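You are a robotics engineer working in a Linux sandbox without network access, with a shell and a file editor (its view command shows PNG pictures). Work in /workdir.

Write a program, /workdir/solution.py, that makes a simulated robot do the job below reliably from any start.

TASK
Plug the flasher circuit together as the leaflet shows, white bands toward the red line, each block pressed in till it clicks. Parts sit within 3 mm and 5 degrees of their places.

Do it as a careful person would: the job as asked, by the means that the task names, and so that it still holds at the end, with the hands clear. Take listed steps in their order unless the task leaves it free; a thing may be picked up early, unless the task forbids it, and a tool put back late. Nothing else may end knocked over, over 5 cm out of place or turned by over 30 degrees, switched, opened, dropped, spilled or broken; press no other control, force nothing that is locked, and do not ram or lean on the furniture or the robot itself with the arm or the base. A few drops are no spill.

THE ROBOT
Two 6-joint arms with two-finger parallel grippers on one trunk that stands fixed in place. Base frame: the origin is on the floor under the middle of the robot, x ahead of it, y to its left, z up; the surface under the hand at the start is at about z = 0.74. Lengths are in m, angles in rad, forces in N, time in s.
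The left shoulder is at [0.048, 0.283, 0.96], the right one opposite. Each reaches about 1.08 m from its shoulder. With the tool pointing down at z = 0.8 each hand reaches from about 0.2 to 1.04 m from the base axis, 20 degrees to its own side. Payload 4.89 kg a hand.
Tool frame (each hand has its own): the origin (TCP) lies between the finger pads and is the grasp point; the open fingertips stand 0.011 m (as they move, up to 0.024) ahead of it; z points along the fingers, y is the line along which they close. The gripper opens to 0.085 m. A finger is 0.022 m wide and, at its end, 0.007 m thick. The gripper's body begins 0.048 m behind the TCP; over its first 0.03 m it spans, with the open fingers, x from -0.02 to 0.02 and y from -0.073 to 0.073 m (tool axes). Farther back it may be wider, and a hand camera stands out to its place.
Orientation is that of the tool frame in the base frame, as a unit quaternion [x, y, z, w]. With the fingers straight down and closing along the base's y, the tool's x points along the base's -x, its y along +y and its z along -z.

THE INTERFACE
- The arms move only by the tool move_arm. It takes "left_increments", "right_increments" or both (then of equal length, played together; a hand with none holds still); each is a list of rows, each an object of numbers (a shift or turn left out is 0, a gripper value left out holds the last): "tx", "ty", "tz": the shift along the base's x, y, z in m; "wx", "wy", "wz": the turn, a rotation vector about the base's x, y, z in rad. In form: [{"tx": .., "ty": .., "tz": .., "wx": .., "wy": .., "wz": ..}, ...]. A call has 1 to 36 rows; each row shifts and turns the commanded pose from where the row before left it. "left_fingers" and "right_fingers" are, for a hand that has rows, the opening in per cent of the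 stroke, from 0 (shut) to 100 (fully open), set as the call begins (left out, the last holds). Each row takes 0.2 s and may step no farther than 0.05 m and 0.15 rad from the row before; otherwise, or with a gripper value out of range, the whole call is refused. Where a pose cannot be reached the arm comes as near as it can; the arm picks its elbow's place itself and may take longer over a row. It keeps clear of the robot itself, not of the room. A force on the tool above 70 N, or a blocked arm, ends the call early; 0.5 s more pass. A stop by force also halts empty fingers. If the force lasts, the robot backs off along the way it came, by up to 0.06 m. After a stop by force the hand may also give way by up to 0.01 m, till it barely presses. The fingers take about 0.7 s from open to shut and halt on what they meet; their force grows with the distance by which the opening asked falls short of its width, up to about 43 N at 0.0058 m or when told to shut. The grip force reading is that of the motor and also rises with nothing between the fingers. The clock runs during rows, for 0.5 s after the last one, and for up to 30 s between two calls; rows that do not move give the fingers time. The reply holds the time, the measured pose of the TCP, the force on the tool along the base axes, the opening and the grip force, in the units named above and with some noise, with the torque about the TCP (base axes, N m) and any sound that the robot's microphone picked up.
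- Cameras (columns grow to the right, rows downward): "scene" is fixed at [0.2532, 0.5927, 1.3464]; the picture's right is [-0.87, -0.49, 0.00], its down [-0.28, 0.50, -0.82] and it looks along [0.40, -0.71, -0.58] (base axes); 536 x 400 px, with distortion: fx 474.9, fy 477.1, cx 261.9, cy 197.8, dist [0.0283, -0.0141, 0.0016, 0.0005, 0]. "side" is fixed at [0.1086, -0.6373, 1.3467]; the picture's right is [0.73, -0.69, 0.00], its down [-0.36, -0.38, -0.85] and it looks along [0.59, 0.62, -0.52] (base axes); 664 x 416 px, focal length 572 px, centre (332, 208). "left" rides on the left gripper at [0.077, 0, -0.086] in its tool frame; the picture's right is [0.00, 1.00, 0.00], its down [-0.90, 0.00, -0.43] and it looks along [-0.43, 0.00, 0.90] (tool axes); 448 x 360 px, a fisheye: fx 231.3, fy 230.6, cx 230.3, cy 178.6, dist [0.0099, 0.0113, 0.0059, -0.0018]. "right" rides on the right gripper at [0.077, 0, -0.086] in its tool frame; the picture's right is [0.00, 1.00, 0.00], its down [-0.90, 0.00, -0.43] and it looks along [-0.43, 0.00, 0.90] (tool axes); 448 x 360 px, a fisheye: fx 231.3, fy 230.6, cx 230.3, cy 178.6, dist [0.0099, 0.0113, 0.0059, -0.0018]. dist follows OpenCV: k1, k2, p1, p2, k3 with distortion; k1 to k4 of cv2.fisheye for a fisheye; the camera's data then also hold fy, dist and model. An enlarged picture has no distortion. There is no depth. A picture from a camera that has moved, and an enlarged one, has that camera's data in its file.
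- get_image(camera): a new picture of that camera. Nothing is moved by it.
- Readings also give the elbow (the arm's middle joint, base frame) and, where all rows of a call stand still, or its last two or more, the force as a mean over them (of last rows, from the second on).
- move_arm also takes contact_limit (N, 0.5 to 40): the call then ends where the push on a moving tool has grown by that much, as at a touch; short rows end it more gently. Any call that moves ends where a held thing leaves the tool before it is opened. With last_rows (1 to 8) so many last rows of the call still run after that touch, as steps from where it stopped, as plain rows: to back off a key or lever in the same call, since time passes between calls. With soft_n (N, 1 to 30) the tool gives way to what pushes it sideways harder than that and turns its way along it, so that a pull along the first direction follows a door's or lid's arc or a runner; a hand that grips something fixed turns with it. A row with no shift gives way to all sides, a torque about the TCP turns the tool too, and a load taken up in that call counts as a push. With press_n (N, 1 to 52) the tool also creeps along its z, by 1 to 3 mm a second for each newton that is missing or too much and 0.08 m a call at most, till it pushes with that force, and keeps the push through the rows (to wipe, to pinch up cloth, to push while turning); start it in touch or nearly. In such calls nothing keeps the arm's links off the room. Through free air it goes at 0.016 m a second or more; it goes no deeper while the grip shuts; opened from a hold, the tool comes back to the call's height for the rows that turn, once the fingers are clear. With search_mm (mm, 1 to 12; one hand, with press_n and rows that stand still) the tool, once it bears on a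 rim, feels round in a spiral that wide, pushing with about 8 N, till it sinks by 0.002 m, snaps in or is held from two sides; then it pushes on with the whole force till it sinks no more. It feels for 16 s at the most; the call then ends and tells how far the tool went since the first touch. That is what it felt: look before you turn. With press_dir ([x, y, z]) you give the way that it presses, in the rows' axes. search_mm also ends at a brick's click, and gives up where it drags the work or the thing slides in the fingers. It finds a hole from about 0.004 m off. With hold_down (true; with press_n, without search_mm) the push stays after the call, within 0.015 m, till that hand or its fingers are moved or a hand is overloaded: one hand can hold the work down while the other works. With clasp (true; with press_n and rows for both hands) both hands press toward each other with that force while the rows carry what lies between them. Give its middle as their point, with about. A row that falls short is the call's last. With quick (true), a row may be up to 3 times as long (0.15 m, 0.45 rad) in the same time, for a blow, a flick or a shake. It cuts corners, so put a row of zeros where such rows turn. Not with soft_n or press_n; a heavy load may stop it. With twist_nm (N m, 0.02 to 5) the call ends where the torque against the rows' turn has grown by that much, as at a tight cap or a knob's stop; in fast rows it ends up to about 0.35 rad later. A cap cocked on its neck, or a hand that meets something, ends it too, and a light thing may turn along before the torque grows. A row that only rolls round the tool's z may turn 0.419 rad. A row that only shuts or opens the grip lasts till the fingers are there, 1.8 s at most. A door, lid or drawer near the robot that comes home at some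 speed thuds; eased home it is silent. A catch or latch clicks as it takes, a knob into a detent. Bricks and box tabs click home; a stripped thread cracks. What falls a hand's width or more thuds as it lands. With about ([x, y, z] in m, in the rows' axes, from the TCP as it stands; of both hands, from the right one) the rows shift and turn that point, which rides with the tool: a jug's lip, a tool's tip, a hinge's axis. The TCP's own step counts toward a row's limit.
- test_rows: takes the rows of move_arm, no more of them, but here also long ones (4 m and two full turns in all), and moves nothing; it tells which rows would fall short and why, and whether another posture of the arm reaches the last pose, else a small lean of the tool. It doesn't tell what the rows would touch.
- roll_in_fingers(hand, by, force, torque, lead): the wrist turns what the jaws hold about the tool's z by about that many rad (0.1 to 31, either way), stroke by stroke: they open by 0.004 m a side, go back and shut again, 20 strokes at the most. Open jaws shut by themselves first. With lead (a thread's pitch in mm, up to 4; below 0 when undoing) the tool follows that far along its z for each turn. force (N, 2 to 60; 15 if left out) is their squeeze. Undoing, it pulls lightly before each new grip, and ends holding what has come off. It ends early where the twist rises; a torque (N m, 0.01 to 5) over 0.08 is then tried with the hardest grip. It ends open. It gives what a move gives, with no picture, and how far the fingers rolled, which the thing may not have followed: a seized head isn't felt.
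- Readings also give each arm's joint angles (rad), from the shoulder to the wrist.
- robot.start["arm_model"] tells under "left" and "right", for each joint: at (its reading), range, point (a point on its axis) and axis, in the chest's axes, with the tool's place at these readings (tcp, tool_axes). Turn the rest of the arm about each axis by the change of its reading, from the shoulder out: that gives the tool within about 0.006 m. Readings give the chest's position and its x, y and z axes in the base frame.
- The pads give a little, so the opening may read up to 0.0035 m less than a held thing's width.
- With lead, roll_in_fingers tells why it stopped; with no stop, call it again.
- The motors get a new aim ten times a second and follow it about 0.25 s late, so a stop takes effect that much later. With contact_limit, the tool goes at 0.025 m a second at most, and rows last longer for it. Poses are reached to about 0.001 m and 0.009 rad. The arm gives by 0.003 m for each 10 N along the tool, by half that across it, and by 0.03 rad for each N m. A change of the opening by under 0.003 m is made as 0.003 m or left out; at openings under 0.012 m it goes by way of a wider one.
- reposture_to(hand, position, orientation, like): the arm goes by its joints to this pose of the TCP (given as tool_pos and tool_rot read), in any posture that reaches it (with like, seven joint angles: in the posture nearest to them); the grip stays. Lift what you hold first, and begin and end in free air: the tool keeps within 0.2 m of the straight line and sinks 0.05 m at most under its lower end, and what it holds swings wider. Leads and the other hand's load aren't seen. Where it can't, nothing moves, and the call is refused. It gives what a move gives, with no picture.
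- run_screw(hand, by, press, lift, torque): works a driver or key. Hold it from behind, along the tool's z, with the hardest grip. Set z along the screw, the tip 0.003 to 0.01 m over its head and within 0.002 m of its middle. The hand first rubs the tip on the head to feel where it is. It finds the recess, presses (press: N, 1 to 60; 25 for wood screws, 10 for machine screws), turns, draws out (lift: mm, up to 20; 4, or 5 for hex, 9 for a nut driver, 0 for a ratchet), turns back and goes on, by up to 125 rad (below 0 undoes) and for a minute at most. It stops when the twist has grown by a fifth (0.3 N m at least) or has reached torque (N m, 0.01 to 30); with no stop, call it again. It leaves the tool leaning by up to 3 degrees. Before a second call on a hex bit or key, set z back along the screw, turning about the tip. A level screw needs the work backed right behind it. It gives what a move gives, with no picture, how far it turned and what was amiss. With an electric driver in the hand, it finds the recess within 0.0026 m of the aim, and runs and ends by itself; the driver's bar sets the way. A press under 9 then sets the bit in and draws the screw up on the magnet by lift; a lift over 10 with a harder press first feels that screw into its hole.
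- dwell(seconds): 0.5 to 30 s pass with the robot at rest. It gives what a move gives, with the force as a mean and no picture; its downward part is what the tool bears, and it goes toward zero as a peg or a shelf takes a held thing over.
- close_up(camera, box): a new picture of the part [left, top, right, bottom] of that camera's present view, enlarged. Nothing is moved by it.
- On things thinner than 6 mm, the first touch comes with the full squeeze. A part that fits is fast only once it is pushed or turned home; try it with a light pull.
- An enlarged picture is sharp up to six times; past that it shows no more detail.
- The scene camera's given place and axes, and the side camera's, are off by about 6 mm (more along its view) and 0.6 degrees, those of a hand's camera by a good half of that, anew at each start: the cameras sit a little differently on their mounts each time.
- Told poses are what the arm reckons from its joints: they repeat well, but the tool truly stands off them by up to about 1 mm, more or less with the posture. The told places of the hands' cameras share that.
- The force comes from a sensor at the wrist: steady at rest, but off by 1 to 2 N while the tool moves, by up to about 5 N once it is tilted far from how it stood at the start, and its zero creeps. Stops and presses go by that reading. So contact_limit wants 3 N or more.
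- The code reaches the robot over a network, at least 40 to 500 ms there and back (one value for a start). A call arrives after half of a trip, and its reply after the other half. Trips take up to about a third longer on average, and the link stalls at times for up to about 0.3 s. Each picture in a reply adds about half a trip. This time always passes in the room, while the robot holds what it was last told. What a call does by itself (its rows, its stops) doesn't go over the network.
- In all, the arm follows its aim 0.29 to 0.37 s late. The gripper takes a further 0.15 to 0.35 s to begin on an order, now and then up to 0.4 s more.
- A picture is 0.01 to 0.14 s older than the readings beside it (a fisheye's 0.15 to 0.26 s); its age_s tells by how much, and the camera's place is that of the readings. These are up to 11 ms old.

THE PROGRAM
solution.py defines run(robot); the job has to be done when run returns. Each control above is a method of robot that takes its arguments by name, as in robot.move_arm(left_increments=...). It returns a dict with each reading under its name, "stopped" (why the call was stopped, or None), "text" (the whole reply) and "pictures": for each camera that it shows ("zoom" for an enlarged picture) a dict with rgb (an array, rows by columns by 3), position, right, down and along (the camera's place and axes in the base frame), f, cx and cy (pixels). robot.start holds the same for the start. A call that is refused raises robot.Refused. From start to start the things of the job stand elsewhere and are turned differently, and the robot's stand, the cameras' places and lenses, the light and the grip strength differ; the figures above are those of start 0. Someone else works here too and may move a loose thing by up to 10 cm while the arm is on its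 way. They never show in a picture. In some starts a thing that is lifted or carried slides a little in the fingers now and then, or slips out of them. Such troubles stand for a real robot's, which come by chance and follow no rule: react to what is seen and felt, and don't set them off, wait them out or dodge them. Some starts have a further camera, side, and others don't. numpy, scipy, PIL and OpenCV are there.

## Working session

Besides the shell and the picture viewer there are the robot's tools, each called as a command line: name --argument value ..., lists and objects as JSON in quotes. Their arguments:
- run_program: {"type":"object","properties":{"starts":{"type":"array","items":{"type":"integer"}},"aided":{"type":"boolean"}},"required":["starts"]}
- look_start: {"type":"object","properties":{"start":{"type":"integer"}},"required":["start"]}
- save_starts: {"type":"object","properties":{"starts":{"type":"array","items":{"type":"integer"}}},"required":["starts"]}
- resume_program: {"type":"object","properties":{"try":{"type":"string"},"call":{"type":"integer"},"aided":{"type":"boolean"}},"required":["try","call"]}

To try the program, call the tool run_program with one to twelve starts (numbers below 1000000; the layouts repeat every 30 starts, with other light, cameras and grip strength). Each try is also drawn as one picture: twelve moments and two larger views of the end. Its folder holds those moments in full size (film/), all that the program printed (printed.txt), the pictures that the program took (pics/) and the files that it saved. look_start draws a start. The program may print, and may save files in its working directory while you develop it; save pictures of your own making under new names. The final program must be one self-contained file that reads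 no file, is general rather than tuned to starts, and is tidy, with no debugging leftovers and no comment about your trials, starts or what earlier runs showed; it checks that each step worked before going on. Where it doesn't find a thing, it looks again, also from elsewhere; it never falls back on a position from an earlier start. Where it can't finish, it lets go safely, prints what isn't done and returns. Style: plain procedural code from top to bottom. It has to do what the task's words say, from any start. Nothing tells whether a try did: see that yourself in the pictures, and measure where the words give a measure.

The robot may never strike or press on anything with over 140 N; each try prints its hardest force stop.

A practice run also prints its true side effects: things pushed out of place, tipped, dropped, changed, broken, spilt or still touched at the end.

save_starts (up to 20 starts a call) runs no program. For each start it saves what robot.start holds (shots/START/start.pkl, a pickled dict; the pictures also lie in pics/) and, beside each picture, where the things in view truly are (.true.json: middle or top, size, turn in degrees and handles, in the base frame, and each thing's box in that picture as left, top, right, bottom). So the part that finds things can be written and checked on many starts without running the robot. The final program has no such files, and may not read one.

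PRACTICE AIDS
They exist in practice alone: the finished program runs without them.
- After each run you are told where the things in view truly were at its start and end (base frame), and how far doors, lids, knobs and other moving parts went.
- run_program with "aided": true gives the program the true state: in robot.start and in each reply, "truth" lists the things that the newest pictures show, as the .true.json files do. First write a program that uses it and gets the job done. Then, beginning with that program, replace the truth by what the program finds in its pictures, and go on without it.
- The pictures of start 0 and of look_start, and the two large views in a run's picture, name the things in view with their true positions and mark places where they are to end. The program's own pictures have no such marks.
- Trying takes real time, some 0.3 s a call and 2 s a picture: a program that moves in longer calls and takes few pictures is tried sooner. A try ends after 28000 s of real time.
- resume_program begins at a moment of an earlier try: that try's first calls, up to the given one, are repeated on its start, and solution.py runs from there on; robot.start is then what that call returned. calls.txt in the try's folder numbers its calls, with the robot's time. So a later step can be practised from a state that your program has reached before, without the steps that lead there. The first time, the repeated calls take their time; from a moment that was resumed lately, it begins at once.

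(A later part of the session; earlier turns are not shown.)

```bash
cd /workdir; cat src/10_base.py src/20_calib.py
```

```text
"""Plugs the flasher circuit together with two hands.

A block that lies on its side is picked up by its ends and passed to the other
hand, which takes it from the top and presses it into its socket. Everything is
located with the hand cameras, which are first calibrated on the panel's print.
A pose is a 4 x 4 matrix in the base frame; lengths are in metres.
"""
import functools
import itertools

import cv2
import numpy as np
from scipy.optimize import least_squares
from scipy.spatial.transform import Rotation

MM = 0.001
HANDS = ("left", "right")
OTHER = {"left": "right", "right": "left"}
SIDE = {"left": 1.0, "right": -1.0}
UP = np.array([0.0, 0.0, 1.0])
DOWN = np.diag([-1.0, 1.0, -1.0])
STROKE = 0.085
NOMINAL_TABLE = 0.74
TRAVEL_HEIGHT = 0.13
CLEARANCE = 2 * MM
FINGERTIP = 23.5 * MM
# Boxes round a finger: half width, inner and outer face from the pad, near and far end from the tip.
FINGER = np.array([[11, 0, 7.5, 0, 38], [7.5, 7.5, 14, 6.5, 38], [20, 0, 34, 38, 70], [20, 10, 48, 70, 100]]) * MM
# Boxes round the knuckles, the wrist and the camera: middle and half sizes in the tool's frame.
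WRIST = np.array([[0, 0, -80, 20, 68, 30], [0, 0, -175, 48, 48, 100], [70, 0, -100, 42, 28, 40]]) * MM
# A window sill overhangs the back of the table, and the leaflet is a card that leans back from its foot.
TABLE_DEPTH, SILL_OVERHANG = 0.6, 0.07
CARD_WIDTH, CARD_HEIGHT, CARD_LEAN = 0.42, 0.31, 0.5
# Ways to look over the table: the tool's yaw, its places ahead of the panel and its places to the side.
SURVEYS = ((0.0, (-0.1, 0.02, 0.13), (0.12, 0.33)), (0.5, (-0.13, -0.01, 0.11), (0.02, 0.23, 0.44)),
           (-0.5, (-0.1, 0.02, 0.14), (0.07, 0.22, 0.38)))

# Panel frame: origin in the middle of its top, y toward the red line.
PANEL_SIZE = np.array([264, 214, 24]) * MM
POSTS = np.array([[-118, 90], [-118, -92]]) * MM
TRACES = np.array(
    [[-108, 90, 90, 90], [-108, -92, 90, -92]]
    + [[s * x0, y0, s * x1, y1] for s in (-1, 1) for x0, y0, x1, y1 in (
        (90, 88, 90, 75), (30, 88, 30, 75), (90, 45, 90, 29), (30, 45, 30, -18),
        (90, -1, 90, -40), (90, -76, 90, -90), (88, -20, 72, -20), (43, -20, 32, -20),
        (27, -22, 4, -35.6), (-4, -40.4, -27, -54.2), (32, -56, 85, -56))]) * MM
# The leaflet's steps in their order: kind of block, and name, x, y and turn of its sockets.
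LEAFLET = (
    ("blue", (("R2", -30, 60, 90), ("R3", 30, 60, 90))),
    ("yellow", (("R1", -90, 60, 90), ("R4", 90, 60, 90))),
    ("lamp", (("D1", -90, 14, 90), ("D2", 90, 14, 90))),
    ("capacitor", (("C1", -57.5, -20, 0), ("C2", 57.5, -20, 0))),
    ("transistor", (("T1", -90, -58, 90), ("T2", 90, -58, 90))),
)

# Block frame: origin in the middle of the body, x toward the white band, pins along -z.
HALF_WIDTH, HALF_HEIGHT, PIN_LENGTH, PIN_RADIUS, BEVEL = np.array([9, 12, 12, 1.6, 1.2]) * MM
KINDS = ("blue", "yellow", "lamp", "capacitor", "transistor", "purple")
BANDED = ("lamp", "transistor")
HALF_LENGTH = {kind: (19 if kind == "transistor" else 16) * MM for kind in KINDS}
PINS = {kind: np.array([13, 2, -13] if kind == "transistor" else [9.5, -9.5]) * MM for kind in KINDS}
# The white band: its two edges from the block's end, and how far it reaches down the sides.
BAND = np.array([9, 2, 8]) * MM
# The part on a block's top: its x, half length, half width and height.
PARTS = {kind: np.array([0, 6, 2.5, 5]) * MM for kind in KINDS}
PARTS.update(lamp=np.array([-4, 3, 3, 10]) * MM, capacitor=np.array([0, 9, 3, 7]) * MM,
             transistor=np.array([-4, 3.5, 3.5, 6]) * MM)
# A block is held from the top, by its two ends, or from one side.
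STYLES = ("top", "ends", "side")
HOLDER_SIZE = np.array([152, 128, 17]) * MM
# Hue, its tolerance and least saturation. A lamp is known by its red part.
COLOURS = {"blue": (222, 17, 0.32), "yellow": (47, 12, 0.42), "lamp": (358, 13, 0.5), "capacitor": (17, 11, 0.4),
           "transistor": (149, 21, 0.26), "purple": (295, 52, 0.2), "red": (352, 16, 0.25), "wood": (32, 10, 0.17)}
# Brightness and two colour differences, weighted so that shadows count for less than paint.
CONTRAST = np.array([[0.33, 0.33, 0.33], [1.0, -1.0, 0.0], [0.5, 0.5, -1.0]])
# Sorts of edge on a block with their weights, and the feature maps that follow the eight of edges.
OUTLINE, PIN, STRIPE, CREASE = range(4)
EDGE_WEIGHTS = np.array([1.0, 0.0, 1.5, 0.3])
PAINT, WHITE, RED = 8, 9, 10
SEARCH_WEIGHTS = np.array([1.0, 0.8, 1.0, 0.7, 0, 0, 0, 0, 0.6, 1.0, 1.0])


# ---------------------------------------------------------------- geometry

def turn(vector):
    return Rotation.from_rotvec(vector).as_matrix()


def rotvec(matrix):
    return Rotation.from_matrix(matrix[:3, :3]).as_rotvec()


def pose_of(position=(0, 0, 0), axes=np.eye(3)):
    pose = np.eye(4)
    pose[:3, :3], pose[:3, 3] = axes, position
    return pose


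def flat_pose(x, y, z, yaw):
    return pose_of((x, y, z), turn(UP * yaw))


def twist_pose(twist):
    return pose_of(twist[:3], turn(twist[3:]))


def shifted(pose, offset):
    return pose_of(pose[:3, 3] + offset, pose[:3, :3])


def yaw_of(pose):
    return np.arctan2(pose[1, 0], pose[0, 0])


def wrap(angle):
    return (angle + np.pi) % (2 * np.pi) - np.pi


def unit(vectors):
    return vectors / (np.linalg.norm(vectors, axis=-1, keepdims=True) + 1e-12)


def to_base(pose, points):
    return points @ pose[:3, :3].T + pose[:3, 3]


def to_local(pose, points):
    return (points - pose[:3, 3]) @ pose[:3, :3]


def apart(a, b):
    return np.linalg.norm(a[:3, 3] - b[:3, 3])


def grid(*axes):
    return np.stack(np.meshgrid(*axes, indexing="ij"), -1).reshape(-1, len(axes)).astype(float)


def spread(low, high, step):
    return np.linspace(low, high, int(np.ceil((high - low) / step - 1e-6)) + 1)


def tool_pose(position, yaw=0.0, tilt=(0, 0, 0)):
    """The fingers point down, turned by yaw and then leaned by the rotation vector tilt."""
    return pose_of(position, turn(tilt) @ turn(UP * yaw) @ DOWN)


def yaw_and_tilt(pose):
    axis = np.cross(-UP, pose[:3, 2])
    tilt = unit(axis) * np.arctan2(np.linalg.norm(axis), -pose[2, 2])
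    return yaw_of(turn(-tilt) @ pose[:3, :3] @ DOWN), tilt


def box_distance(box, points):
    """Signed distance of the points from a box, given as its pose and its half sizes."""
    gaps = np.abs(to_local(box[0], points)) - box[1]
    return np.linalg.norm(np.maximum(gaps, 0), axis=-1) + np.minimum(gaps.max(-1), 0)


def hidden_by(box, eye, points):
    """Which of the points the box hides from the eye."""
    start, ray = to_local(box[0], points), (eye - points) @ box[0][:3, :3]
    ray = np.where(np.abs(ray) < 1e-9, 1e-9, ray)
    a, b = (-box[1] - start) / ray, (box[1] - start) / ray
    enter, leave = np.minimum(a, b).max(-1), np.maximum(a, b).min(-1)
    return (enter < leave) & (leave > 0) & (enter < 1)


def box_points(boxes, step):
    return np.concatenate([to_base(pose, grid(*(spread(-h, h, step) for h in half))) for pose, half in boxes])


def finger_boxes(pose, opening):
    """Boxes round both fingers of a tool at that pose."""
    return [(pose @ pose_of((0, side * (opening + inner + outer) / 2, FINGERTIP - (near + far) / 2)),
             np.array([half, (outer - inner) / 2, (far - near) / 2]))
            for half, inner, outer, near, far in FINGER for side in (-1, 1)]


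@functools.cache
def hand_points(opening):
    """Points that fill the fingers, the wrist and the camera, in the tool's frame."""
    wrist = [(pose_of(box[:3]), box[3:]) for box in WRIST]
    return np.r_[box_points(finger_boxes(np.eye(4), opening), 4 * MM), box_points(wrist, 10 * MM)]


# ---------------------------------------------------------------- arms

def arm_chain(model, joints):
    """The tool's pose in the chest's axes and its Jacobian at the given joint angles."""
    frame, axes, points = np.eye(4), [], []
    for axis, point, angle in zip(np.array(model["axis"]), np.array(model["point"]), joints - model["at"]):
        axes.append(frame[:3, :3] @ axis)
        points.append(to_base(frame, point))
        rotation = cv2.Rodrigues(axis * angle)[0]
        frame = frame @ pose_of(point - rotation @ point, rotation)
    tool = frame @ pose_of(model["tcp"], np.array(model["tool_axes"]).T)
    return tool, np.hstack([np.cross(axes, tool[:3, 3] - points), axes]).T


def solve_joints(job, hand, pose):
    """Joint angles for the pose in the arm's starting posture, or None if it is out of easy reach."""
    model = job["arm_model"][hand]
    goal = np.linalg.inv(job["chest"]) @ pose
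    joints = np.array(model["at"])
    joints[6] += yaw_and_tilt(arm_chain(model, joints)[0])[0] * -job["roll_sign"][hand]
    joints[6] += yaw_and_tilt(goal)[0] * job["roll_sign"][hand]
    for _ in range(30):
        tool, jacobian = arm_chain(model, joints)
        error = np.r_[goal[:3, 3] - tool[:3, 3], rotvec(goal[:3, :3] @ tool[:3, :3].T)]
        if np.abs(error).max() < 5e-4:
            joints[6] = wrap(joints[6])
            limits = np.array(model["range"])
            free = np.delete(np.minimum(joints - limits[:, 0], limits[:, 1] - joints), 2)
            return joints if free.min() > 0.06 and free[2] > 0.3 else None
        step = jacobian.T @ np.linalg.solve(jacobian @ jacobian.T + 1e-4 * np.eye(6), error)
        joints = joints + step * min(1.0, 0.4 / np.abs(step).max())
    return None


def tool(job, hand):
    reading = job["reading"]
    return pose_of(reading[hand + "_tool_pos"], Rotation.from_quat(reading[hand + "_tool_rot"]).as_matrix())


def width(job, hand):
    return job["reading"][hand + "_gripper_width"]


def way_to(job, hand, goal):
    """Poses from the hand's present one to the goal, with the wrist rolling the way it is free to."""
    start = tool(job, hand)
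    (yaw0, tilt0), (yaw1, tilt1) = yaw_and_tilt(start), yaw_and_tilt(goal)
    swing = wrap(yaw1 - yaw0)
    joints = solve_joints(job, hand, goal)
    if joints is not None:
        roll = (joints[6] - job["reading"][hand + "_joint angles"][6]) * job["roll_sign"][hand]
        swing += 2 * np.pi * np.round((roll - swing) / (2 * np.pi))
    steps = max(apart(start, goal) / 0.035, np.hypot(swing, np.linalg.norm(tilt1 - tilt0)) / 0.12, 1)
    return [tool_pose(start[:3, 3] + s * (goal[:3, 3] - start[:3, 3]), yaw0 + s * swing, tilt0 + s * (tilt1 - tilt0))
            for s in spread(0, 1, 1 / steps)]


def rows_along(poses):
    steps = [np.r_[b[:3, 3] - a[:3, 3], rotvec(b[:3, :3] @ a[:3, :3].T)] for a, b in zip(poses, poses[1:])]
    return [dict(zip(("tx", "ty", "tz", "wx", "wy", "wz"), map(float, step))) for step in steps]


def still(count):
    return [{"tx": 0.0} for _ in range(count)]


def play(job, hand, rows, **options):
    """Plays the rows; returns why the robot stopped, or None."""
    for first in range(0, len(rows), 36):
        job["reading"] = job["robot"].move_arm(**{hand + "_increments": rows[first:first + 36]}, **options)
        if job["reading"]["stopped"]:
            break
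    return job["reading"]["stopped"]


def furniture_gap(job, points):
    return min((box_distance(box, points).min() for box in job["furniture"].values()), default=np.inf)


def move(job, hand, goal, **options):
    """Moves the hand straight to the goal unless it would meet furniture; returns why it fell short, or None."""
    way, points = way_to(job, hand, goal), hand_points(round(width(job, hand), 3))
    gaps = [furniture_gap(job, to_base(pose, points)) for pose in way]
    if min(gaps) < min(gaps[0], 0) - 2 * MM:
        return "furniture is in the way"
    return play(job, hand, rows_along(way) + still(2), **options)


def set_fingers(job, hand, opening):
    play(job, hand, still(1), **{hand + "_fingers": float(np.clip(100 * opening / STROKE, 0, 100))})


def backed(pose, distance):
    """The tool's pose drawn back along its fingers."""
    return pose @ pose_of((0, 0, -distance))


def travel(job, hand, goal):
    """Goes over the blocks and in front of the leaflet, then gently to the goal; returns whether it got there."""
    level, limit = job["table"] + TRAVEL_HEIGHT, job["panel"][0, 3] + 0.1
    start, end = (shifted(pose, UP * max(level - pose[2, 3], 0)) for pose in (tool(job, hand), goal))
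    near_start, near_end = (shifted(pose, (min(limit - pose[0, 3], 0), 0, 0)) for pose in (start, end))
    near = apart(start, end) < 0.06 and np.linalg.norm(rotvec(start.T @ end)) < 0.2
    brisk = [start] if near else [start, near_start, near_end]
    for pose, options in [(pose, {}) for pose in brisk] + [(pose, {"contact_limit": 8.0}) for pose in (end, goal)]:
        present = tool(job, hand)
        if apart(pose, present) > 3 * MM or np.linalg.norm(rotvec(present.T @ pose)) > 0.03:
            if move(job, hand, pose, **options):
                return False
    return apart(goal, tool(job, hand)) < 6 * MM


def park(job, hand):
    return travel(job, hand, tool_pose((0.5, 0.48 * SIDE[hand], job["table"] + 0.26)))


# ---------------------------------------------------------------- cameras

def project(view, points):
    local = to_local(view["pose"], points)
    x, y, z = local[..., 0], local[..., 1], local[..., 2]
    if view["fisheye"]:
        radius = np.hypot(x, y) + 1e-12
        angle = np.arctan2(radius, z)
        scale = angle * np.polyval(np.r_[view["dist"][::-1], 1.0], angle ** 2) / radius
    else:
        scale = 1 / np.maximum(z, 1e-3)
    return np.stack([view["cx"] + view["f"] * scale * x, view["cy"] + view["fy"] * scale * y], -1)


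def in_picture(view, pixels, margin=2):
    rows, columns = view["rgb"].shape[:2]
    return np.all((pixels >= margin) & (pixels <= np.array([columns, rows]) - 1 - margin), -1)


def in_sight(view, points, covers=()):
    """Which of the points lie in the picture, hidden neither by the hand's own fingers nor by the covers."""
    seen = in_picture(view, project(view, points), 6)
    for cover in (*view["fingers"], *covers):
        seen &= ~hidden_by(cover, view["pose"][:3, 3], points)
    return seen


def sample(image, pixels):
    """Bilinear lookup at pixels, an array of rows by columns by 2."""
    return cv2.remap(image, pixels.astype(np.float32), None, cv2.INTER_LINEAR, borderMode=cv2.BORDER_REPLICATE)


def place_view(job, view):
    """Gives the view the tool's and the camera's pose, by the camera's told pose and the calibration."""
    calibration = job["calibration"][view["hand"]]
    view["tool"] = shifted(view["told"], -calibration["offset"]) @ np.linalg.inv(calibration["told_mount"])
    view["pose"], view["fingers"] = view["tool"] @ calibration["mount"], finger_boxes(view["tool"], view["opening"])
    return view


def make_view(job, hand, picture):
    axes = np.array([picture["right"], picture["down"], picture["along"]]).T
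    fisheye = picture.get("model") == "fisheye"
    shift = 0.0 if fisheye else 0.5
    return place_view(job, {
        "hand": hand, "rgb": np.asarray(picture["rgb"], np.float32), "opening": width(job, hand),
        "told": pose_of(picture["position"], Rotation.from_matrix(axes).as_matrix()),
        "fisheye": fisheye, "dist": picture.get("dist"), "f": picture["f"], "fy": picture.get("fy", picture["f"]),
        "cx": picture["cx"] - shift, "cy": picture["cy"] - shift})


def wide_view(job, hand):
    return make_view(job, hand, job["robot"].get_image(camera=hand)["pictures"][hand])


def close_view(job, hand, point, radius):
    """An enlarged picture of what lies within radius of the point, or None if that is out of view."""
    lens = dict(job["lens"][hand], pose=tool(job, hand) @ job["calibration"][hand]["mount"])
    middle = project(lens, point)
    if not in_picture(lens, middle, 12):
        return None
    half = max(radius * lens["f"] / np.linalg.norm(point - lens["pose"][:3, 3]), 30)
    size = lens["rgb"].shape[1::-1]
    box = np.r_[np.maximum(middle - half, 0), np.minimum(middle + half, size)]
    reply = job["robot"].close_up(camera=hand, box=[int(round(edge)) for edge in box])
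    return make_view(job, hand, reply["pictures"]["zoom"])


def plan_view(view, image, origin, shape, step):
    """The image laid out on the plane z = 0 of the pose origin, rows along its x and columns along its y."""
    points = grid(np.arange(shape[0]) * step, np.arange(shape[1]) * step, [0])
    pixels = project(view, to_base(origin, points)).reshape(*shape, 2)
    return sample(image, pixels), in_picture(view, pixels)


def best_peaks(response, offsets):
    """For each row of response, the offset of its peak (near ones preferred) and the peak's height."""
    inner = response[:, 1:-1]
    is_peak = (inner >= response[:, :-2]) & (inner > response[:, 2:])
    rating = np.where(is_peak, inner, 0) * np.exp(-0.7 * (offsets[1:-1] / offsets[-1]) ** 2)
    rows, index = np.arange(len(response)), rating.argmax(1) + 1
    before, peak, after = (response[rows, index + k] for k in (-1, 0, 1))
    fraction = np.clip(0.5 * (before - after) / np.minimum(before - 2 * peak + after, -1e-9), -0.5, 0.5)
    return offsets[index] + fraction * (offsets[1] - offsets[0]), np.where(rating.max(1) > 0, peak, 0)


def match_lines(view, pose, points, tangents, targets):
    """Pairs model points with the picture's lines on which the targets lie (all in the model's frame)."""
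    pixels = project(view, to_base(pose, targets))
    along = unit(project(view, to_base(pose, targets + tangents * 1e-4)) - pixels)
    scale = np.linalg.norm(to_base(pose, targets) - view["pose"][:3, 3], axis=1) / view["f"]
    return {"view": view, "points": points, "pixels": pixels,
            "normals": along[:, ::-1] * [1, -1] * scale[:, None]}


def line_errors(match, pose, view=None):
    pixels = project(view or match["view"], to_base(pose, match["points"]))
    return np.sum((pixels - match["pixels"]) * match["normals"], 1)


def fit_pose(matches, pose, prior, sigma, tolerance):
    """Robust fit of a pose to matched lines, drawn toward the prior by sigma (in the prior's axes)."""
    local = np.linalg.inv(prior) @ pose
    twist = np.r_[local[:3, 3], rotvec(local)]
    trust = np.concatenate([match["weights"] for match in matches])

    def errors(twist):
        return np.concatenate([line_errors(match, prior @ twist_pose(twist)) for match in matches])

    error = errors(twist)
    jacobian = np.array([(errors(twist + 1e-5 * axis) - error) / 1e-5 for axis in np.eye(6)]).T
    step, stiffness = np.zeros(6), 1 / np.square(sigma)
    for _ in range(6):
        weights = trust / (1 + ((error + jacobian @ step) / tolerance) ** 2) ** 2 / (3 * tolerance) ** 2
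        normal = jacobian.T @ (weights[:, None] * jacobian) + np.diag(stiffness)
        step = -np.linalg.solve(normal, jacobian.T @ (weights * error) + stiffness * twist)
    return prior @ twist_pose(twist + step)


# ---------------------------------------------------------------- panel

def socket_seat(socket):
    """The pose, in the panel's frame, of a block that is home in the socket."""
    _, x, y, angle = socket
    return flat_pose(x * MM, y * MM, HALF_HEIGHT, np.radians(angle))


def panel_probes():
    """Points on the printed traces and in the holes, with their tangents and half widths."""
    points, tangents, halves = [], [], []
    for x0, y0, x1, y1 in TRACES:
        a, b = np.array([x0, y0, 0]), np.array([x1, y1, 0])
        for s in spread(0, np.linalg.norm(b - a), 4 * MM):
            points.append(a + s * unit(b - a)), tangents.append(unit(b - a)), halves.append(0.8 * MM)
    for kind, sockets in LEAFLET:
        for socket, pin, tangent in itertools.product(sockets, PINS[kind], np.eye(3)[:2]):
            points.append(to_base(socket_seat(socket), np.array([pin, 0, -HALF_HEIGHT])))
            tangents.append(tangent), halves.append(2.1 * MM)
    return np.array(points), np.array(tangents), np.array(halves)


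def match_panel(view, pose, reach, covers):
    """Finds the panel's dark traces and holes within reach of where the pose puts them."""
    points, tangents, halves = panel_probes()
    across = np.cross(UP, tangents)
    offsets = np.linspace(-reach, reach, 31)
    blur = max(0.3 * MM * view["f"] / apart(view["pose"], pose), 0.6)
    shade = cv2.GaussianBlur(np.log(view["rgb"][..., 1] + 12), (0, 0), blur)

    def shade_at(multiple, extra=0.0):
        distance = offsets + (halves * multiple + extra)[:, None]
        return sample(shade, project(view, to_base(pose, points[:, None] + distance[..., None] * across[:, None])))

    gap = max(0.6 * MM, apart(view["pose"], pose) / view["f"])
    left, right = shade_at(-1, -gap) - shade_at(-0.6), shade_at(1, gap) - shade_at(0.6)
    found, height = best_peaks((left + right) / 2 - 0.25 * np.abs(left - right), offsets)
    match = match_lines(view, pose, points, tangents, points + found[:, None] * across)
    match["weights"] = in_sight(view, to_base(pose, points), covers) * np.clip((height - 0.04) / 0.1, 0, 1)
    return match


def refine_panel(view, pose, reach=6 * MM, covers=()):
    """Fits the panel to one picture; returns its pose, how many probes agree with it, and their match."""
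    prior = flat_pose(*pose[:3, 3], yaw_of(pose))
    for reach in (reach, reach, 3 * MM, 2 * MM, 1.2 * MM):
        match = match_panel(view, pose, reach, covers)
        pose = fit_pose([match], pose, prior, [0.02, 0.02, 0.006, 0.005, 0.005, 0.1], reach / 4)
    match["weights"] = match["weights"] * (np.abs(line_errors(match, pose)) < 0.35 * MM)
    return pose, match["weights"].sum(), match


def search_panel(view, height):
    """Looks for the panel's print anywhere on the table; returns its pose or None."""
    step, half = 2 * MM, 75
    origin = flat_pose(0.25, -0.5, height, 0)
    shade, valid = plan_view(view, np.log(view["rgb"][..., 1] + 12), origin, (800, 1000), step / 2)
    ridges = np.minimum(cv2.morphologyEx(shade, cv2.MORPH_BLACKHAT, np.ones((7, 7))), 0.3) * valid
    ridges = cv2.resize(ridges, None, fx=0.5, fy=0.5, interpolation=cv2.INTER_AREA)
    ridges = cv2.GaussianBlur(ridges, (0, 0), 1.0) - cv2.GaussianBlur(ridges, (0, 0), 4.0)
    guesses = []
    for yaw in np.radians(np.arange(0, 360, 3)):
        pattern = np.zeros((2 * half + 1, 2 * half + 1), np.float32)
        for trace in TRACES:
            ends = trace.reshape(2, 2) @ turn(UP * yaw)[:2, :2].T / step + half
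            cv2.line(pattern, *(tuple(map(int, end[::-1] * 16)) for end in ends), 1.0, 1, cv2.LINE_8, 4)
        _, score, _, (column, row) = cv2.minMaxLoc(cv2.matchTemplate(ridges, pattern, cv2.TM_CCORR))
        guesses.append((score / pattern.sum(), yaw, (row + half) * step, (column + half) * step))
    fits = [refine_panel(view, origin @ flat_pose(x, y, 0, yaw + flip))
            for _, yaw, x, y in sorted(guesses)[-4:] for flip in (0, np.pi)]
    pose, agreeing, _ = max(fits, key=lambda fit: fit[1])
    return pose if agreeing > 110 else None
def start_job(robot):
    start = robot.start
    job = {"robot": robot, "reading": start, "arm_model": start["arm_model"], "table": NOMINAL_TABLE,
           "chest": pose_of(start["chest position"], np.array(start["chest axes"]).T),
           "panel": flat_pose(0.65, 0, NOMINAL_TABLE + PANEL_SIZE[2], 0), "front": 0.0, "furniture": {}, "holders": [],
           "blocks": [], "plugged": {}, "setbacks": [], "calibration": {}, "lens": {}, "roll_sign": {}, "white": {}}
    for hand in HANDS:
        job["roll_sign"][hand] = np.sign(job["arm_model"][hand]["axis"][6][2])
        job["calibration"][hand] = {"offset": np.zeros(3), "told_mount": np.eye(4), "mount": np.eye(4)}
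        job["lens"][hand] = wide_view(job, hand)
        mount = np.linalg.inv(tool(job, hand)) @ job["lens"][hand]["told"]
        job["calibration"][hand].update(told_mount=mount, mount=mount)
    return job


def find_panel(job, hands=HANDS):
    """Looks for the panel from above the middle of the table, then from further places."""
    for (x, y), hand in itertools.product(((0.62, 0.02), (0.68, 0.15), (0.55, -0.1)), hands):
        park(job, OTHER[hand])
        move(job, hand, shifted(tool(job, hand), UP * (job["table"] + 0.31 - tool(job, hand)[2, 3])))
        move(job, hand, tool_pose((x, y * SIDE[hand], job["table"] + 0.31)))
        pose = search_panel(wide_view(job, hand), job["table"] + PANEL_SIZE[2])
        if pose is not None:
            job["panel"] = flat_pose(*pose[:2, 3], job["panel"][2, 3], yaw_of(pose))
            return True
    return False


def aim_camera(job, hand, point, distance, yaw=0.0, tilt=(0, 0, 0)):
    """The tool pose at which the point lies a little above the middle of the hand's picture."""
    pose = tool_pose((0, 0, 0), yaw, tilt)
    sight = to_base(pose @ job["calibration"][hand]["mount"], distance * unit(np.array([0, -0.2, 1])))
    return shifted(pose, point - sight)


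def panel_white(view, panel):
    """The colour in which this camera sees the panel, which is the reference for all other colours."""
    pixels = project(view, to_base(panel, grid(spread(-0.1, 0.1, 0.01), spread(-0.08, 0.08, 0.01), [0])))
    colours = sample(view["rgb"], pixels[None])[0][in_picture(view, pixels)]
    return np.median(colours / colours.mean(1, keepdims=True).clip(1), 0)


def solve_calibration(job, hand, views, tools):
    """Finds where the camera sits on the hand from views of the panel; returns the panel and the misfit."""
    calibration = job["calibration"][hand]
    axes = Rotation.from_matrix([t[:3, :3].T @ v["told"][:3, :3] for t, v in zip(tools, views)]).mean().as_matrix()
    system = np.vstack([np.c_[t[:3, :3], np.eye(3)] for t in tools] + [0.2 * np.eye(6)[3:]])
    gaps = np.concatenate([v["told"][:3, 3] - t[:3, 3] for t, v in zip(tools, views)] + [np.zeros(3)])
    solution = np.linalg.lstsq(system, gaps, rcond=None)[0]
    calibration.update(told_mount=pose_of(solution[:3], axes), offset=solution[3:])
    guesses = [shifted(job["panel"], offset) for offset in grid([-1, 0, 1], [-1, 0, 1], [0]) * 14 * MM]
    fits = [max((refine_panel(place_view(job, view), guess, 10 * MM) for guess in guesses), key=lambda fit: fit[1]) for view in views]
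    matches = [match for _, agreeing, match in fits if agreeing > 150]
    if len(matches) < 4:
        return None, np.inf

    def errors(x):
        mount, panel = calibration["told_mount"] @ twist_pose(x[:6]), flat_pose(*x[6:])
        return np.concatenate([match["weights"] * line_errors(match, panel, dict(match["view"], pose=match["view"]["tool"] @ mount))
                               for match in matches])

    fit = least_squares(errors, np.r_[np.zeros(6), job["panel"][:3, 3], yaw_of(job["panel"])], x_scale=MM)
    calibration["mount"] = calibration["told_mount"] @ twist_pose(fit.x[:6])
    return flat_pose(*fit.x[6:]), np.sqrt(np.mean(fit.fun ** 2))


def calibrate(job, hand):
    side, middle = SIDE[hand], job["panel"][:3, 3]
    park(job, OTHER[hand])
    views, tools = [], []
    for yaw, lean_x, lean_y in ((0, 0, 0), (0, 0, -0.3), (-1.4, 0, 0), (0, -0.65, 0), (1.4, -0.65, 0), (1.4, 0, 0)):
        pose = aim_camera(job, hand, middle, 0.25, yaw * side, (lean_x * side, lean_y, 0))
        if solve_joints(job, hand, pose) is not None and not move(job, hand, pose):
            views.append(close_view(job, hand, middle, 0.11))
            tools.append(tool(job, hand))
    panel, misfit = solve_calibration(job, hand, views, tools) if len(views) >= 4 else (None, np.inf)
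    if misfit > 0.5 * MM:
        return False
    job["panel"], job["table"] = panel, panel[2, 3] - PANEL_SIZE[2]
    job["white"][hand] = panel_white(place_view(job, views[0]), panel)
    return True
```

```bash
cd /workdir; cat src/30_blocks.py src/40_survey.py
```

```text
# ---------------------------------------------------------------- recognising blocks

def part_box(kind):
    """The electronic part on top of a block, as a box in the block's frame."""
    x, half_x, half_y, height = PARTS[kind]
    return pose_of((x, 0, HALF_HEIGHT + height / 2)), np.array([half_x, half_y, height / 2])


def body_half(kind):
    return np.array([HALF_LENGTH[kind], HALF_WIDTH, HALF_HEIGHT])


def block_boxes(kind, pose):
    """Boxes round the body, the pins and the part of a block."""
    pins = pose_of((0, 0, -HALF_HEIGHT - PIN_LENGTH / 2)), np.array([PINS[kind][0] + PIN_RADIUS, PIN_RADIUS, PIN_LENGTH / 2])
    return [(pose @ local, half) for local, half in ((np.eye(4), body_half(kind)), pins, part_box(kind))]


@functools.cache
def block_edges(kind):
    """Rows of point, tangent, two bounding normals, radius and sort along a block's edges."""
    rows, half, axes = [], body_half(kind), np.eye(3)
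    x, y, z = axes
    for along, s1, s2 in itertools.product(range(3), (-1, 1), (-1, 1)):
        n1, n2 = s1 * axes[(along + 1) % 3], s2 * axes[(along + 2) % 3]
        for s in spread(-half[along] + 2 * MM, half[along] - 2 * MM, 2 * MM):
            rows.append(np.r_[(n1 + n2) * (half - BEVEL) + s * axes[along], axes[along], n1, n2, BEVEL, OUTLINE])
    for pin, depth, side in itertools.product(PINS[kind], spread(2 * MM, 10.5 * MM, 0.8 * MM), (-1, 1)):
        rows.append(np.r_[pin, 0, -HALF_HEIGHT - depth, side * z, np.zeros(6), 0.65 * PIN_RADIUS, PIN])
    if kind in BANDED:
        inner, outer, foot = half[0] - BAND[0], half[0] - BAND[1], HALF_HEIGHT - BAND[2]
        for edge, s in itertools.product((inner, outer), spread(-7 * MM, 7 * MM, 2 * MM)):
            rows.append(np.r_[edge, s, HALF_HEIGHT, y, z, z, 0, STRIPE])
        for side, s in itertools.product((-1, 1), (0.2, 0.4, 0.6, 0.8)):
            rows.append(np.r_[inner, side * HALF_WIDTH, foot + s * BAND[2], z, side * y, side * y, 0, STRIPE])
            rows.append(np.r_[inner + s * (outer - inner), side * HALF_WIDTH, foot, x, side * y, side * y, 0, STRIPE])
    return np.array(rows)


def visible_edges(kind, pose, view, covers):
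    """The block's edges that the view shows, as points, tangents, normals and sorts."""
    rows, eye = block_edges(kind), to_local(pose, view["pose"][:3, 3])
    core, tangents, n1, n2 = rows[:, :12].reshape(-1, 4, 3).transpose(1, 0, 2)
    radius, sorts, sight = rows[:, 12:13], rows[:, 13].astype(int), unit(eye - core)
    facing = (np.sum(n1 * sight, 1) > 0.08).astype(int) + (np.sum(n2 * sight, 1) > 0.08)
    normals = unit(np.cross(tangents, sight))
    normals *= np.where(np.sum(normals * (n1 + n2), 1) < 0, -1, 1)[:, None]
    sorts = np.where((sorts == OUTLINE) & (facing == 2), CREASE, sorts)
    points = core + radius * np.where((sorts == CREASE)[:, None], unit(n1 + n2), normals)
    seen = np.where(sorts == PIN, ~hidden_by((np.eye(4), body_half(kind)), eye, points), facing > 0)
    seen &= ~hidden_by(part_box(kind), eye, points) & (np.abs(np.sum(tangents * sight, 1)) < 0.93)
    seen &= in_sight(view, to_base(pose, points), covers)
    return points[seen], tangents[seen], normals[seen], sorts[seen]


def match_edges(view, pose, points, tangents, normals, reach):
    """Finds a model's edges within reach of where the pose puts them."""
    offsets, pixel = np.linspace(-reach, reach, 25), apart(view["pose"], pose) / view["f"]
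    blur = max(0.08 * reach / pixel, 0.7)
    image = cv2.GaussianBlur(view["rgb"], (0, 0), blur)
    lines = points[:, None] + offsets[:, None] * normals[:, None]
    profile = np.mean([sample(image, project(view, to_base(pose, lines + s * tangents[:, None])))
                       for s in (-0.6 * MM, 0, 0.6 * MM)], 0)
    slope = np.linalg.norm(np.gradient(profile, offsets, axis=1) @ CONTRAST.T, axis=-1)
    found, height = best_peaks(slope * np.hypot(blur * pixel, 0.15 * MM) / (profile.mean((1, 2)) + 20)[:, None], offsets)
    match = match_lines(view, pose, points, tangents, points + found[:, None] * normals)
    match["weights"] = np.clip((height - 0.02) / 0.08, 0, 1)
    return match


def match_block(kind, pose, view, covers, reach):
    points, tangents, normals, sorts = visible_edges(kind, pose, view, covers)
    if len(points) < 10:
        return None
    match = match_edges(view, pose, points, tangents, normals, reach)
    return dict(match, sorts=sorts, weights=match["weights"] * EDGE_WEIGHTS[sorts])


def refine_block(kind, prior, views, covers, sigma):
    """Fits a block's edges to the views."""
    pose = prior
    for reach in np.array([2.5, 1.5, 1.0, 0.8]) * MM:
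        matches = [match for view in views if (match := match_block(kind, pose, view, covers, reach))]
        if not matches:
            break
        pose = fit_pose(matches, pose, prior, sigma, reach / 4)
    return pose


def colour_map(job, view, name):
    """How well each pixel has the named colour, from 0 to 1."""
    image = cv2.GaussianBlur(view["rgb"] / job["white"][view["hand"]], (0, 0), 0.7) + 6
    hue, saturation, _ = cv2.split(cv2.cvtColor(image.astype(np.float32), cv2.COLOR_RGB2HSV))
    middle, tolerance, least = COLOURS[name]
    return np.clip((tolerance - np.abs((hue - middle + 180) % 360 - 180)) / 3, 0, 1) * np.clip((saturation - least) / 0.06, 0, 1)


def feature_maps(job, kind, view, point):
    """Maps of edges in eight directions, paint, white and red; returns them and their scale."""
    scale = min(np.linalg.norm(point - view["pose"][:3, 3]) / view["f"] / (0.5 * MM), 1.0)
    images = view["rgb"] / job["white"][view["hand"]], colour_map(job, view, kind), colour_map(job, view, "red")
    small, colour, red = (cv2.resize(image, None, fx=scale, fy=scale, interpolation=cv2.INTER_AREA) for image in images)
    dy, dx = np.gradient(cv2.GaussianBlur(np.log(small + 20), (0, 0), 0.6) @ CONTRAST.T, axis=(0, 1))
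    edges = np.array([np.linalg.norm(dx * np.cos(a) + dy * np.sin(a), axis=-1) for a in np.arange(8) * np.pi / 8])
    edges = np.tanh(np.maximum(edges - 0.7 * np.roll(edges, 4, 0), 0) / 0.1)
    edges = [cv2.GaussianBlur(cv2.dilate(edge, np.ones((2, 2))), (0, 0), 0.8) for edge in edges]
    light = small.min(-1) / cv2.blur(small.min(-1) + 5, (61, 61))
    neutral = np.clip((small.min(-1) / (small.max(-1) + 1) - 0.6) / 0.1, 0, 1)
    paint = np.clip((0.9 - light) / 0.3, 0, 1) * (1 - colour) if kind == "lamp" else colour
    return np.array(edges + [paint, neutral * np.clip((light - 0.9) / 0.4, 0, 1), red], np.float32), scale


@functools.cache
def block_patches(kind):
    """Rows of point, normal and feature map for spots on a block's faces, away from the lettering."""
    half, rows = body_half(kind), []
    for axis, side in itertools.product(range(3), (-1, 1)):
        ranges = [spread(2 * MM - h, h - 2 * MM, 3.5 * MM) for h in half]
        ranges[axis] = [side * half[axis]]
        for point in grid(*ranges):
            from_end, from_top = half[0] - point[0], half[2] - point[2]
            on_band = kind in BANDED and axis > 0 and from_end < BAND[0] + MM and from_top < BAND[2] + MM
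            if not on_band and not (axis == 1 and abs(point[2]) < 6 * MM) and not (axis == 2 and abs(point[1]) < 4 * MM):
                rows.append(np.r_[point, side * np.eye(3)[axis], PAINT])
    if kind in BANDED:
        along = half[0] - spread(BAND[1] + MM, BAND[0] - MM, 1.7 * MM)
        rows += [np.r_[point, UP, WHITE] for point in grid(along, spread(-7 * MM, 7 * MM, 2.5 * MM), half[2:])]
        for point in grid(along, [-half[1], half[1]], half[2] - spread(MM, BAND[2] - MM, 1.5 * MM)):
            rows.append(np.r_[point, 0, np.sign(point[1]), 0, WHITE])
    if kind in ("lamp", "capacitor"):
        middle, size = part_box(kind)
        for point in grid(np.linspace(-0.6, 0.6, 5), [-0.4, 0.4], [-0.3, 0.1, 0.5]) * size:
            rows.append(np.r_[to_base(middle, point), 0, 0, 0, RED])
    return np.array(rows)


def read_features(kind, pose, view, features, covers, shifts=np.zeros((1, 3))):
    """What the maps hold at the block's visible points, for each shift of the pose; also each point's sort."""
    (maps, scale), eye = features, view["pose"][:3, 3]
    points, tangents, _, sorts = visible_edges(kind, pose, view, covers)
    along = project(view, to_base(pose, points + tangents * 1e-4)) - project(view, to_base(pose, points))
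    directions = np.round(np.arctan2(along[:, 1], along[:, 0]) / (np.pi / 8) + 4).astype(int) % 8
    patches = block_patches(kind)
    spots, local_eye = patches[:, :3], to_local(pose, eye)
    seen = np.where(patches[:, 6] == RED, ~hidden_by((np.eye(4), body_half(kind)), local_eye, spots),
                    (np.sum(patches[:, 3:6] * unit(local_eye - spots), 1) > 0.25) & ~hidden_by(part_box(kind), local_eye, spots))
    seen &= in_sight(view, to_base(pose, spots), covers)
    layers = np.r_[directions, patches[seen, 6].astype(int)]
    pixels = project(view, to_base(pose, np.r_[points, spots[seen]]))
    moves = project(view, pose[:3, 3] + shifts) - project(view, pose[:3, 3])
    cells = ((pixels + moves[:, None] + 0.5) * scale).astype(int).clip(0, np.array(maps.shape[:0:-1]) - 1)
    return maps[layers, cells[..., 1], cells[..., 0]], np.r_[sorts, layers[len(sorts):]]


def best_guesses(kind, poses, view, features, covers, shifts, count=6):
    """The poses that fit the view best, each moved by its best shift; near twins are left out."""
    rated, chosen = [], []
    for pose in poses:
        values, sorts = read_features(kind, pose, view, features, covers, shifts)
        scores = (values - 0.3) @ SEARCH_WEIGHTS[sorts]
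        rated.append((scores.max(), shifted(pose, shifts[scores.argmax()])))
    for _, pose in sorted(rated, key=lambda pair: -pair[0]):
        if all(apart(pose, other) > 4 * MM or np.linalg.norm(rotvec(other.T @ pose)) > 0.25 for other in chosen):
            chosen.append(pose)
        if len(chosen) == count:
            break
    return chosen


def judge_block(kind, pose, view, features, covers):
    """A score for comparing poses, and whether the view truly shows such a block there."""
    match = match_block(kind, pose, view, covers, 0.8 * MM)
    if match is None:
        return 0.0, False
    hits = np.sum(match["weights"] * np.exp(-(line_errors(match, pose) / (0.4 * MM)) ** 2))
    most = EDGE_WEIGHTS[match["sorts"]].sum()
    values, sorts = (np.ravel(part) for part in read_features(kind, pose, view, features, covers))
    score = hits - 0.35 * most + (values - 0.3) @ (SEARCH_WEIGHTS[sorts] * ((sorts == PIN) | (sorts >= PAINT)))
    colour = values[sorts == (RED if kind == "lamp" else PAINT)]
    coloured = len(colour) == 0 or colour.mean() > 0.15
    return score, coloured and score > 15 and hits > max(15, (0.33 if score > 40 else 0.45) * most)


def fit_block(job, kind, views, poses, shifts, sigma, covers=()):
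    """The pose, near one of those given, that suits the views best, if the first shows such a block; else None."""
    features = [feature_maps(job, kind, view, poses[0][:3, 3]) for view in views]
    fits = []
    for guess in best_guesses(kind, poses, views[0], features[0], covers, shifts):
        pose = refine_block(kind, guess, views, covers, sigma(guess))
        scores, sure = zip(*(judge_block(kind, pose, *pair, covers) for pair in zip(views, features)))
        fits.append((sum(scores), sure[0], pose))
    _, sure, pose = max(fits, key=lambda fit: fit[0])
    return pose if sure else None

# ---------------------------------------------------------------- what lies where

def standing_box(top, size):
    """The box of that size whose top face has its middle at the pose top."""
    return shifted(top, -UP * size[2] / 2), size / 2


def supports(job):
    return [standing_box(job["panel"], PANEL_SIZE)] + [standing_box(top, HOLDER_SIZE) for top in job["holders"]]


def known_blocks(job):
    """The loose blocks and those that are plugged in."""
    return job["blocks"] + [{"kind": kind, "pose": job["panel"] @ seat} for kind, seat in job["plugged"].values()]


def obstacles(job, but=None):
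    """Boxes round everything that stands on the table, but for one block."""
    posts = [(job["panel"] @ pose_of((*post, 7 * MM)), np.full(3, 7 * MM)) for post in POSTS]
    blocks = [box for block in known_blocks(job) if block is not but for box in block_boxes(block["kind"], block["pose"])]
    return supports(job) + posts + blocks


def forget(job, block):
    job["blocks"] = [other for other in job["blocks"] if other is not block]


def loose(job, kind):
    return [block for block in job["blocks"] if block["kind"] == kind]


def in_holes(job, block):
    """Whether the block stands upright with its pins in a holder or the panel."""
    return block["pose"][2, 2] > 0.9 and any(box_distance(box, block["pose"][:3, 3]) < HALF_HEIGHT + 8 * MM for box in supports(job))


def outline_distance(box, point):
    """Signed distance of the point from an upright box, seen from above."""
    return box_distance((box[0], np.r_[box[1][:2], 1.0]), point)


def refine_holder(view, top):
    half, prior = np.r_[HOLDER_SIZE[:2] / 2, 0], top
    normals = np.repeat([[1, 0, 0], [0, 1, 0], [-1, 0, 0], [0, -1, 0]], 25, 0)
    tangents = np.cross(UP, normals)
    points = (normals + tangents * np.tile(np.linspace(-0.95, 0.95, 25), 4)[:, None]) * half
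    for reach in np.array([8, 5, 3, 2]) * MM:
        match = match_edges(view, top, points, tangents, normals, reach)
        match["weights"] *= in_sight(view, to_base(top, points))
        top = fit_pose([match], top, prior, [0.01, 0.01, 1e-4, 1e-3, 1e-3, 0.05], reach / 4)
    return top


def track_holders(job, view):
    """Notes the places of the wooden holders that the view shows whole."""
    eye = view["pose"][:3, 3]
    origin = flat_pose(eye[0] - 0.3, eye[1] - 0.3, job["table"] + HOLDER_SIZE[2], 0)
    wood, valid = plan_view(view, colour_map(job, view, "wood"), origin, (600, 600), MM)
    wood = cv2.morphologyEx(np.uint8((wood > 0.5) & valid), cv2.MORPH_OPEN, np.ones((7, 7)))
    for contour in cv2.findContours(wood, cv2.RETR_EXTERNAL, cv2.CHAIN_APPROX_SIMPLE)[0]:
        a, b, c, _ = cv2.boxPoints(cv2.minAreaRect(contour))[:, ::-1] * MM
        long, short = sorted((b - a, c - b), key=np.linalg.norm, reverse=True)
        excess = np.linalg.norm([long, short], axis=1) + MM - HOLDER_SIZE[:2]
        if excess.min() < -3 * MM or excess.max() > 12 * MM or cv2.contourArea(contour) * MM ** 2 < 0.7 * HOLDER_SIZE[:2].prod():
            continue
        top = origin @ flat_pose(*(a + c) / 2, 0, np.arctan2(long[1], long[0]))
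        job["holders"] = [other for other in job["holders"] if apart(other, top) > 0.12] + [refine_holder(view, top)]


def table_map(job, views, origin, ahead, aside):
    """The table's mean log colours in the views, in rows ahead of the pose origin; nan where none shows it."""
    points = to_base(origin, grid(ahead, aside, [0])).reshape(len(ahead), len(aside), 3)
    total, seen_by = np.zeros((2, *points.shape))
    for view in views:
        seen = in_sight(view, points, supports(job)[:1])[..., None]
        total += seen * np.log(sample(view["rgb"], project(view, points)) + 6)
        seen_by += seen
    return total / np.where(seen_by > 0, seen_by, np.nan)


def find_leaflet(job, views):
    """Notes the leaflet as a box, from the edge that its foot makes with the green table behind the panel."""
    step, best = 4 * MM, 0.12
    ahead, aside, count = spread(0.1, 0.3, 2 * MM), spread(-0.4, 0.4, step), round(CARD_WIDTH / step)
    for yaw in np.radians(np.arange(-21, 22, 1.5)):
        origin = flat_pose(*job["panel"][:2, 3], job["table"], yaw)
        green = table_map(job, views, origin, ahead, aside) @ [-1, 1, 0]
        sums = np.nancumsum(np.clip((green[:-4] - green[4:]) / 0.2, 0, 1) - 0.25, 1)
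        _, score, _, (column, row) = cv2.minMaxLoc((sums[:, count:] - sums[:, :-count]) / count)
        if score > best:
            foot = origin @ pose_of((ahead[row + 2], aside[column] + (CARD_WIDTH + step) / 2, 0), turn((0, CARD_LEAN, 0)))
            half = np.array([0.1, CARD_WIDTH, CARD_HEIGHT]) / 2
            best, job["furniture"]["leaflet"] = score, (foot @ pose_of(half * [1, 0, 1]), half + 5 * MM)


def find_sill(job, views):
    """Notes the table's front and a box for the sill, from where the top is lighter than the floor and greener than the wall."""
    origin, ahead, depth = flat_pose(*job["panel"][:2, 3], job["table"], 0), spread(-0.36, 0.52, 4 * MM), round(TABLE_DEPTH / (4 * MM))
    colours = table_map(job, views, origin, ahead, spread(-0.35, 0.35, 0.01))
    steps = colours[2:] - colours[:-2]
    edges = np.nansum(np.clip(steps[:-depth, :, 1], 0, 0.2) ** 2, 1) + np.nansum(np.clip(steps[depth:] @ [1, -1, 0], 0, 0.2) ** 2, 1)
    job["front"], half = origin[0, 3] + ahead[edges.argmax() + 1], np.array([0.2, 1.0, 0.4])
    corner = job["front"] + TABLE_DEPTH - SILL_OVERHANG, origin[1, 3], job["table"] + 0.045
    job["furniture"]["sill"] = pose_of(corner + half * [1, 0, 1]), half + 5 * MM


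def colour_spots(job, view):
    """Kinds and places of the patches of colour under the camera that may be blocks, the largest first."""
    eye, step, spots = view["pose"][:3, 3], 2 * MM, []
    origin = flat_pose(eye[0] - 0.25, eye[1] - 0.25, job["table"] + 0.015, 0)
    for kind in KINDS:
        colour, valid = plan_view(view, colour_map(job, view, kind), origin, (250, 250), step)
        patch, around = (cv2.GaussianBlur(colour * valid, (0, 0), blur) for blur in (1.0 if kind == "lamp" else 3.5, 14))
        for cell in np.argwhere((patch > 0.3) & (patch > 2.2 * around) & (patch == cv2.dilate(patch, np.ones((13, 13))))):
            spots.append((patch[tuple(cell)] - (kind == "lamp"), kind, to_base(origin, np.r_[cell * step, 0])))
    return [(kind, spot) for _, kind, spot in sorted(spots, key=lambda entry: -entry[0])
            if spot[0] > job["front"] and unit(eye - spot)[2] > 0.8 and in_sight(view, spot + grid([-0.02, 0.02], [-0.02, 0.02], [0])).all()]


def explained(job, view, kind, spot):
    """Whether a patch of colour belongs to a known block or to one of the panel's posts."""
    boxes = [(job["panel"] @ pose_of((*post, 7 * MM)), np.full(3, 7 * MM)) for post in POSTS]
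    for block in known_blocks(job):
        if block["kind"] == kind or kind == "lamp" and block["kind"] == "capacitor":
            boxes += block_boxes(block["kind"], block["pose"])
    eye = view["pose"][:3, 3]
    return any(hidden_by((pose, half + 2 * MM), eye, spot + 0.1 * (spot - eye)) for pose, half in boxes)


def resting_poses(job, kind, view, spot):
    """The poses in which a block may rest so that the view shows its colour at the spot."""
    eye, anchor = view["pose"][:3, 3], part_box(kind)[0][:3, 3] * (kind == "lamp")
    gaps = {job["table"] + 2 * box[1][2]: gap for box in supports(job) if (gap := outline_distance(box, spot)) < 0.02}
    levels = set(gaps) | ({job["table"]} if min(gaps.values(), default=0) > -0.01 else set())
    stances = [(turn((-np.pi / 2, 0, 0)), HALF_WIDTH), (turn((0, np.pi / 2, 0)), HALF_LENGTH[kind]), (np.eye(3), HALF_HEIGHT + PIN_LENGTH)]
    if kind in BANDED:
        stances += [(turn((np.pi / 2, 0, 0)), HALF_WIDTH), (turn((0, -np.pi / 2, 0)), HALF_LENGTH[kind])]
    rests = [(axes, level + height) for level in levels for axes, height in stances]
    rests += [(np.eye(3), level + HALF_HEIGHT) for level in levels if level > job["table"]]
    poses = []
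    for (axes, height), yaw in itertools.product(rests, np.radians(np.arange(0, 360, 5))):
        offset = turn(UP * yaw) @ axes @ anchor
        seen_at = eye + (spot - eye) * (height + offset[2] - eye[2]) / (spot[2] - eye[2])
        poses.append(pose_of(seen_at - offset, turn(UP * yaw) @ axes))
    return poses


def resting_sigma(pose):
    """How far a resting block may be off a guess: little in height and lean."""
    upward = np.abs(pose[2, :3]) > 0.7
    return np.r_[np.where(upward, 1.0 * MM, 5 * MM), np.where(upward, 0.1, 0.01)]


def identify(job, hand, kind, spot):
    """Takes a closer look at a spot of colour; notes the block there and returns it, or None."""
    view = close_view(job, hand, spot, 0.05)
    if view is None:
        return None
    reach = 5 * MM if kind == "lamp" else 15 * MM
    shifts = grid(spread(-reach, reach, 1.25 * MM), spread(-reach, reach, 1.25 * MM), [0])
    pose = fit_block(job, kind, [view], resting_poses(job, kind, view, spot), shifts, resting_sigma)
    if pose is None or any(apart(pose, job["panel"] @ seat) < 12 * MM for _, seat in job["plugged"].values()):
        return None
    block = {"kind": kind, "pose": pose, "view": view}
    job["blocks"] = [other for other in job["blocks"] if apart(other["pose"], pose) > 16 * MM] + [block]
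    return block


def scan(job, hand):
    """Notes the holders and any new blocks under the hand's camera; returns the view."""
    view, misses = wide_view(job, hand), dict.fromkeys(KINDS, 0)
    track_holders(job, view)
    for kind, spot in colour_spots(job, view):
        if misses[kind] < 2 and not explained(job, view, kind, spot):
            misses[kind] += identify(job, hand, kind, spot) is None
    return view


def survey(job, yaw, aheads, asides):
    """Scans the table round the panel with both hands."""
    views = []
    for hand in HANDS:
        park(job, OTHER[hand])
        for row, aside in enumerate(asides):
            for ahead in aheads[::-1] if row % 2 else aheads:
                pose = tool_pose(job["panel"][:3, 3] + (ahead, SIDE[hand] * aside, 0.165), yaw)
                if solve_joints(job, hand, pose) is not None and not move(job, hand, pose):
                    views.append(scan(job, hand))
    find_leaflet(job, views)
    find_sill(job, views)


def hover(job, hand, point, yaw=0.0):
    """Brings the hand over the point, as low as the furniture allows; returns whether it got there."""
    for height, back in ((0.16, 0), (0.19, 0.02), (0.22, 0.04), (0.25, 0.06)):
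        pose = tool_pose((point[0] - back, point[1], job["table"] + height), yaw)
        if furniture_gap(job, to_base(pose, hand_points(STROKE))) > 5 * MM and solve_joints(job, hand, pose) is not None:
            return travel(job, hand, pose)
    return False


def inspect(job, block):
    """Looks afresh at a block and round it; returns the block as it now lies, or None if it is not there."""
    forget(job, block)
    kind, middle = block["kind"], block["pose"][:3, 3]
    spot = to_base(block["pose"], part_box(kind)[0][:3, 3] * (kind == "lamp"))
    hand, others = "left" if middle[1] > 0 else "right", len(loose(job, kind))
    park(job, OTHER[hand])
    for yaw in (0, 1.2 * SIDE[hand]):
        if hover(job, hand, middle, yaw):
            found = identify(job, hand, kind, spot)
            scan(job, hand)
            if found is not None or len(loose(job, kind)) > others:
                return found
    return None
```

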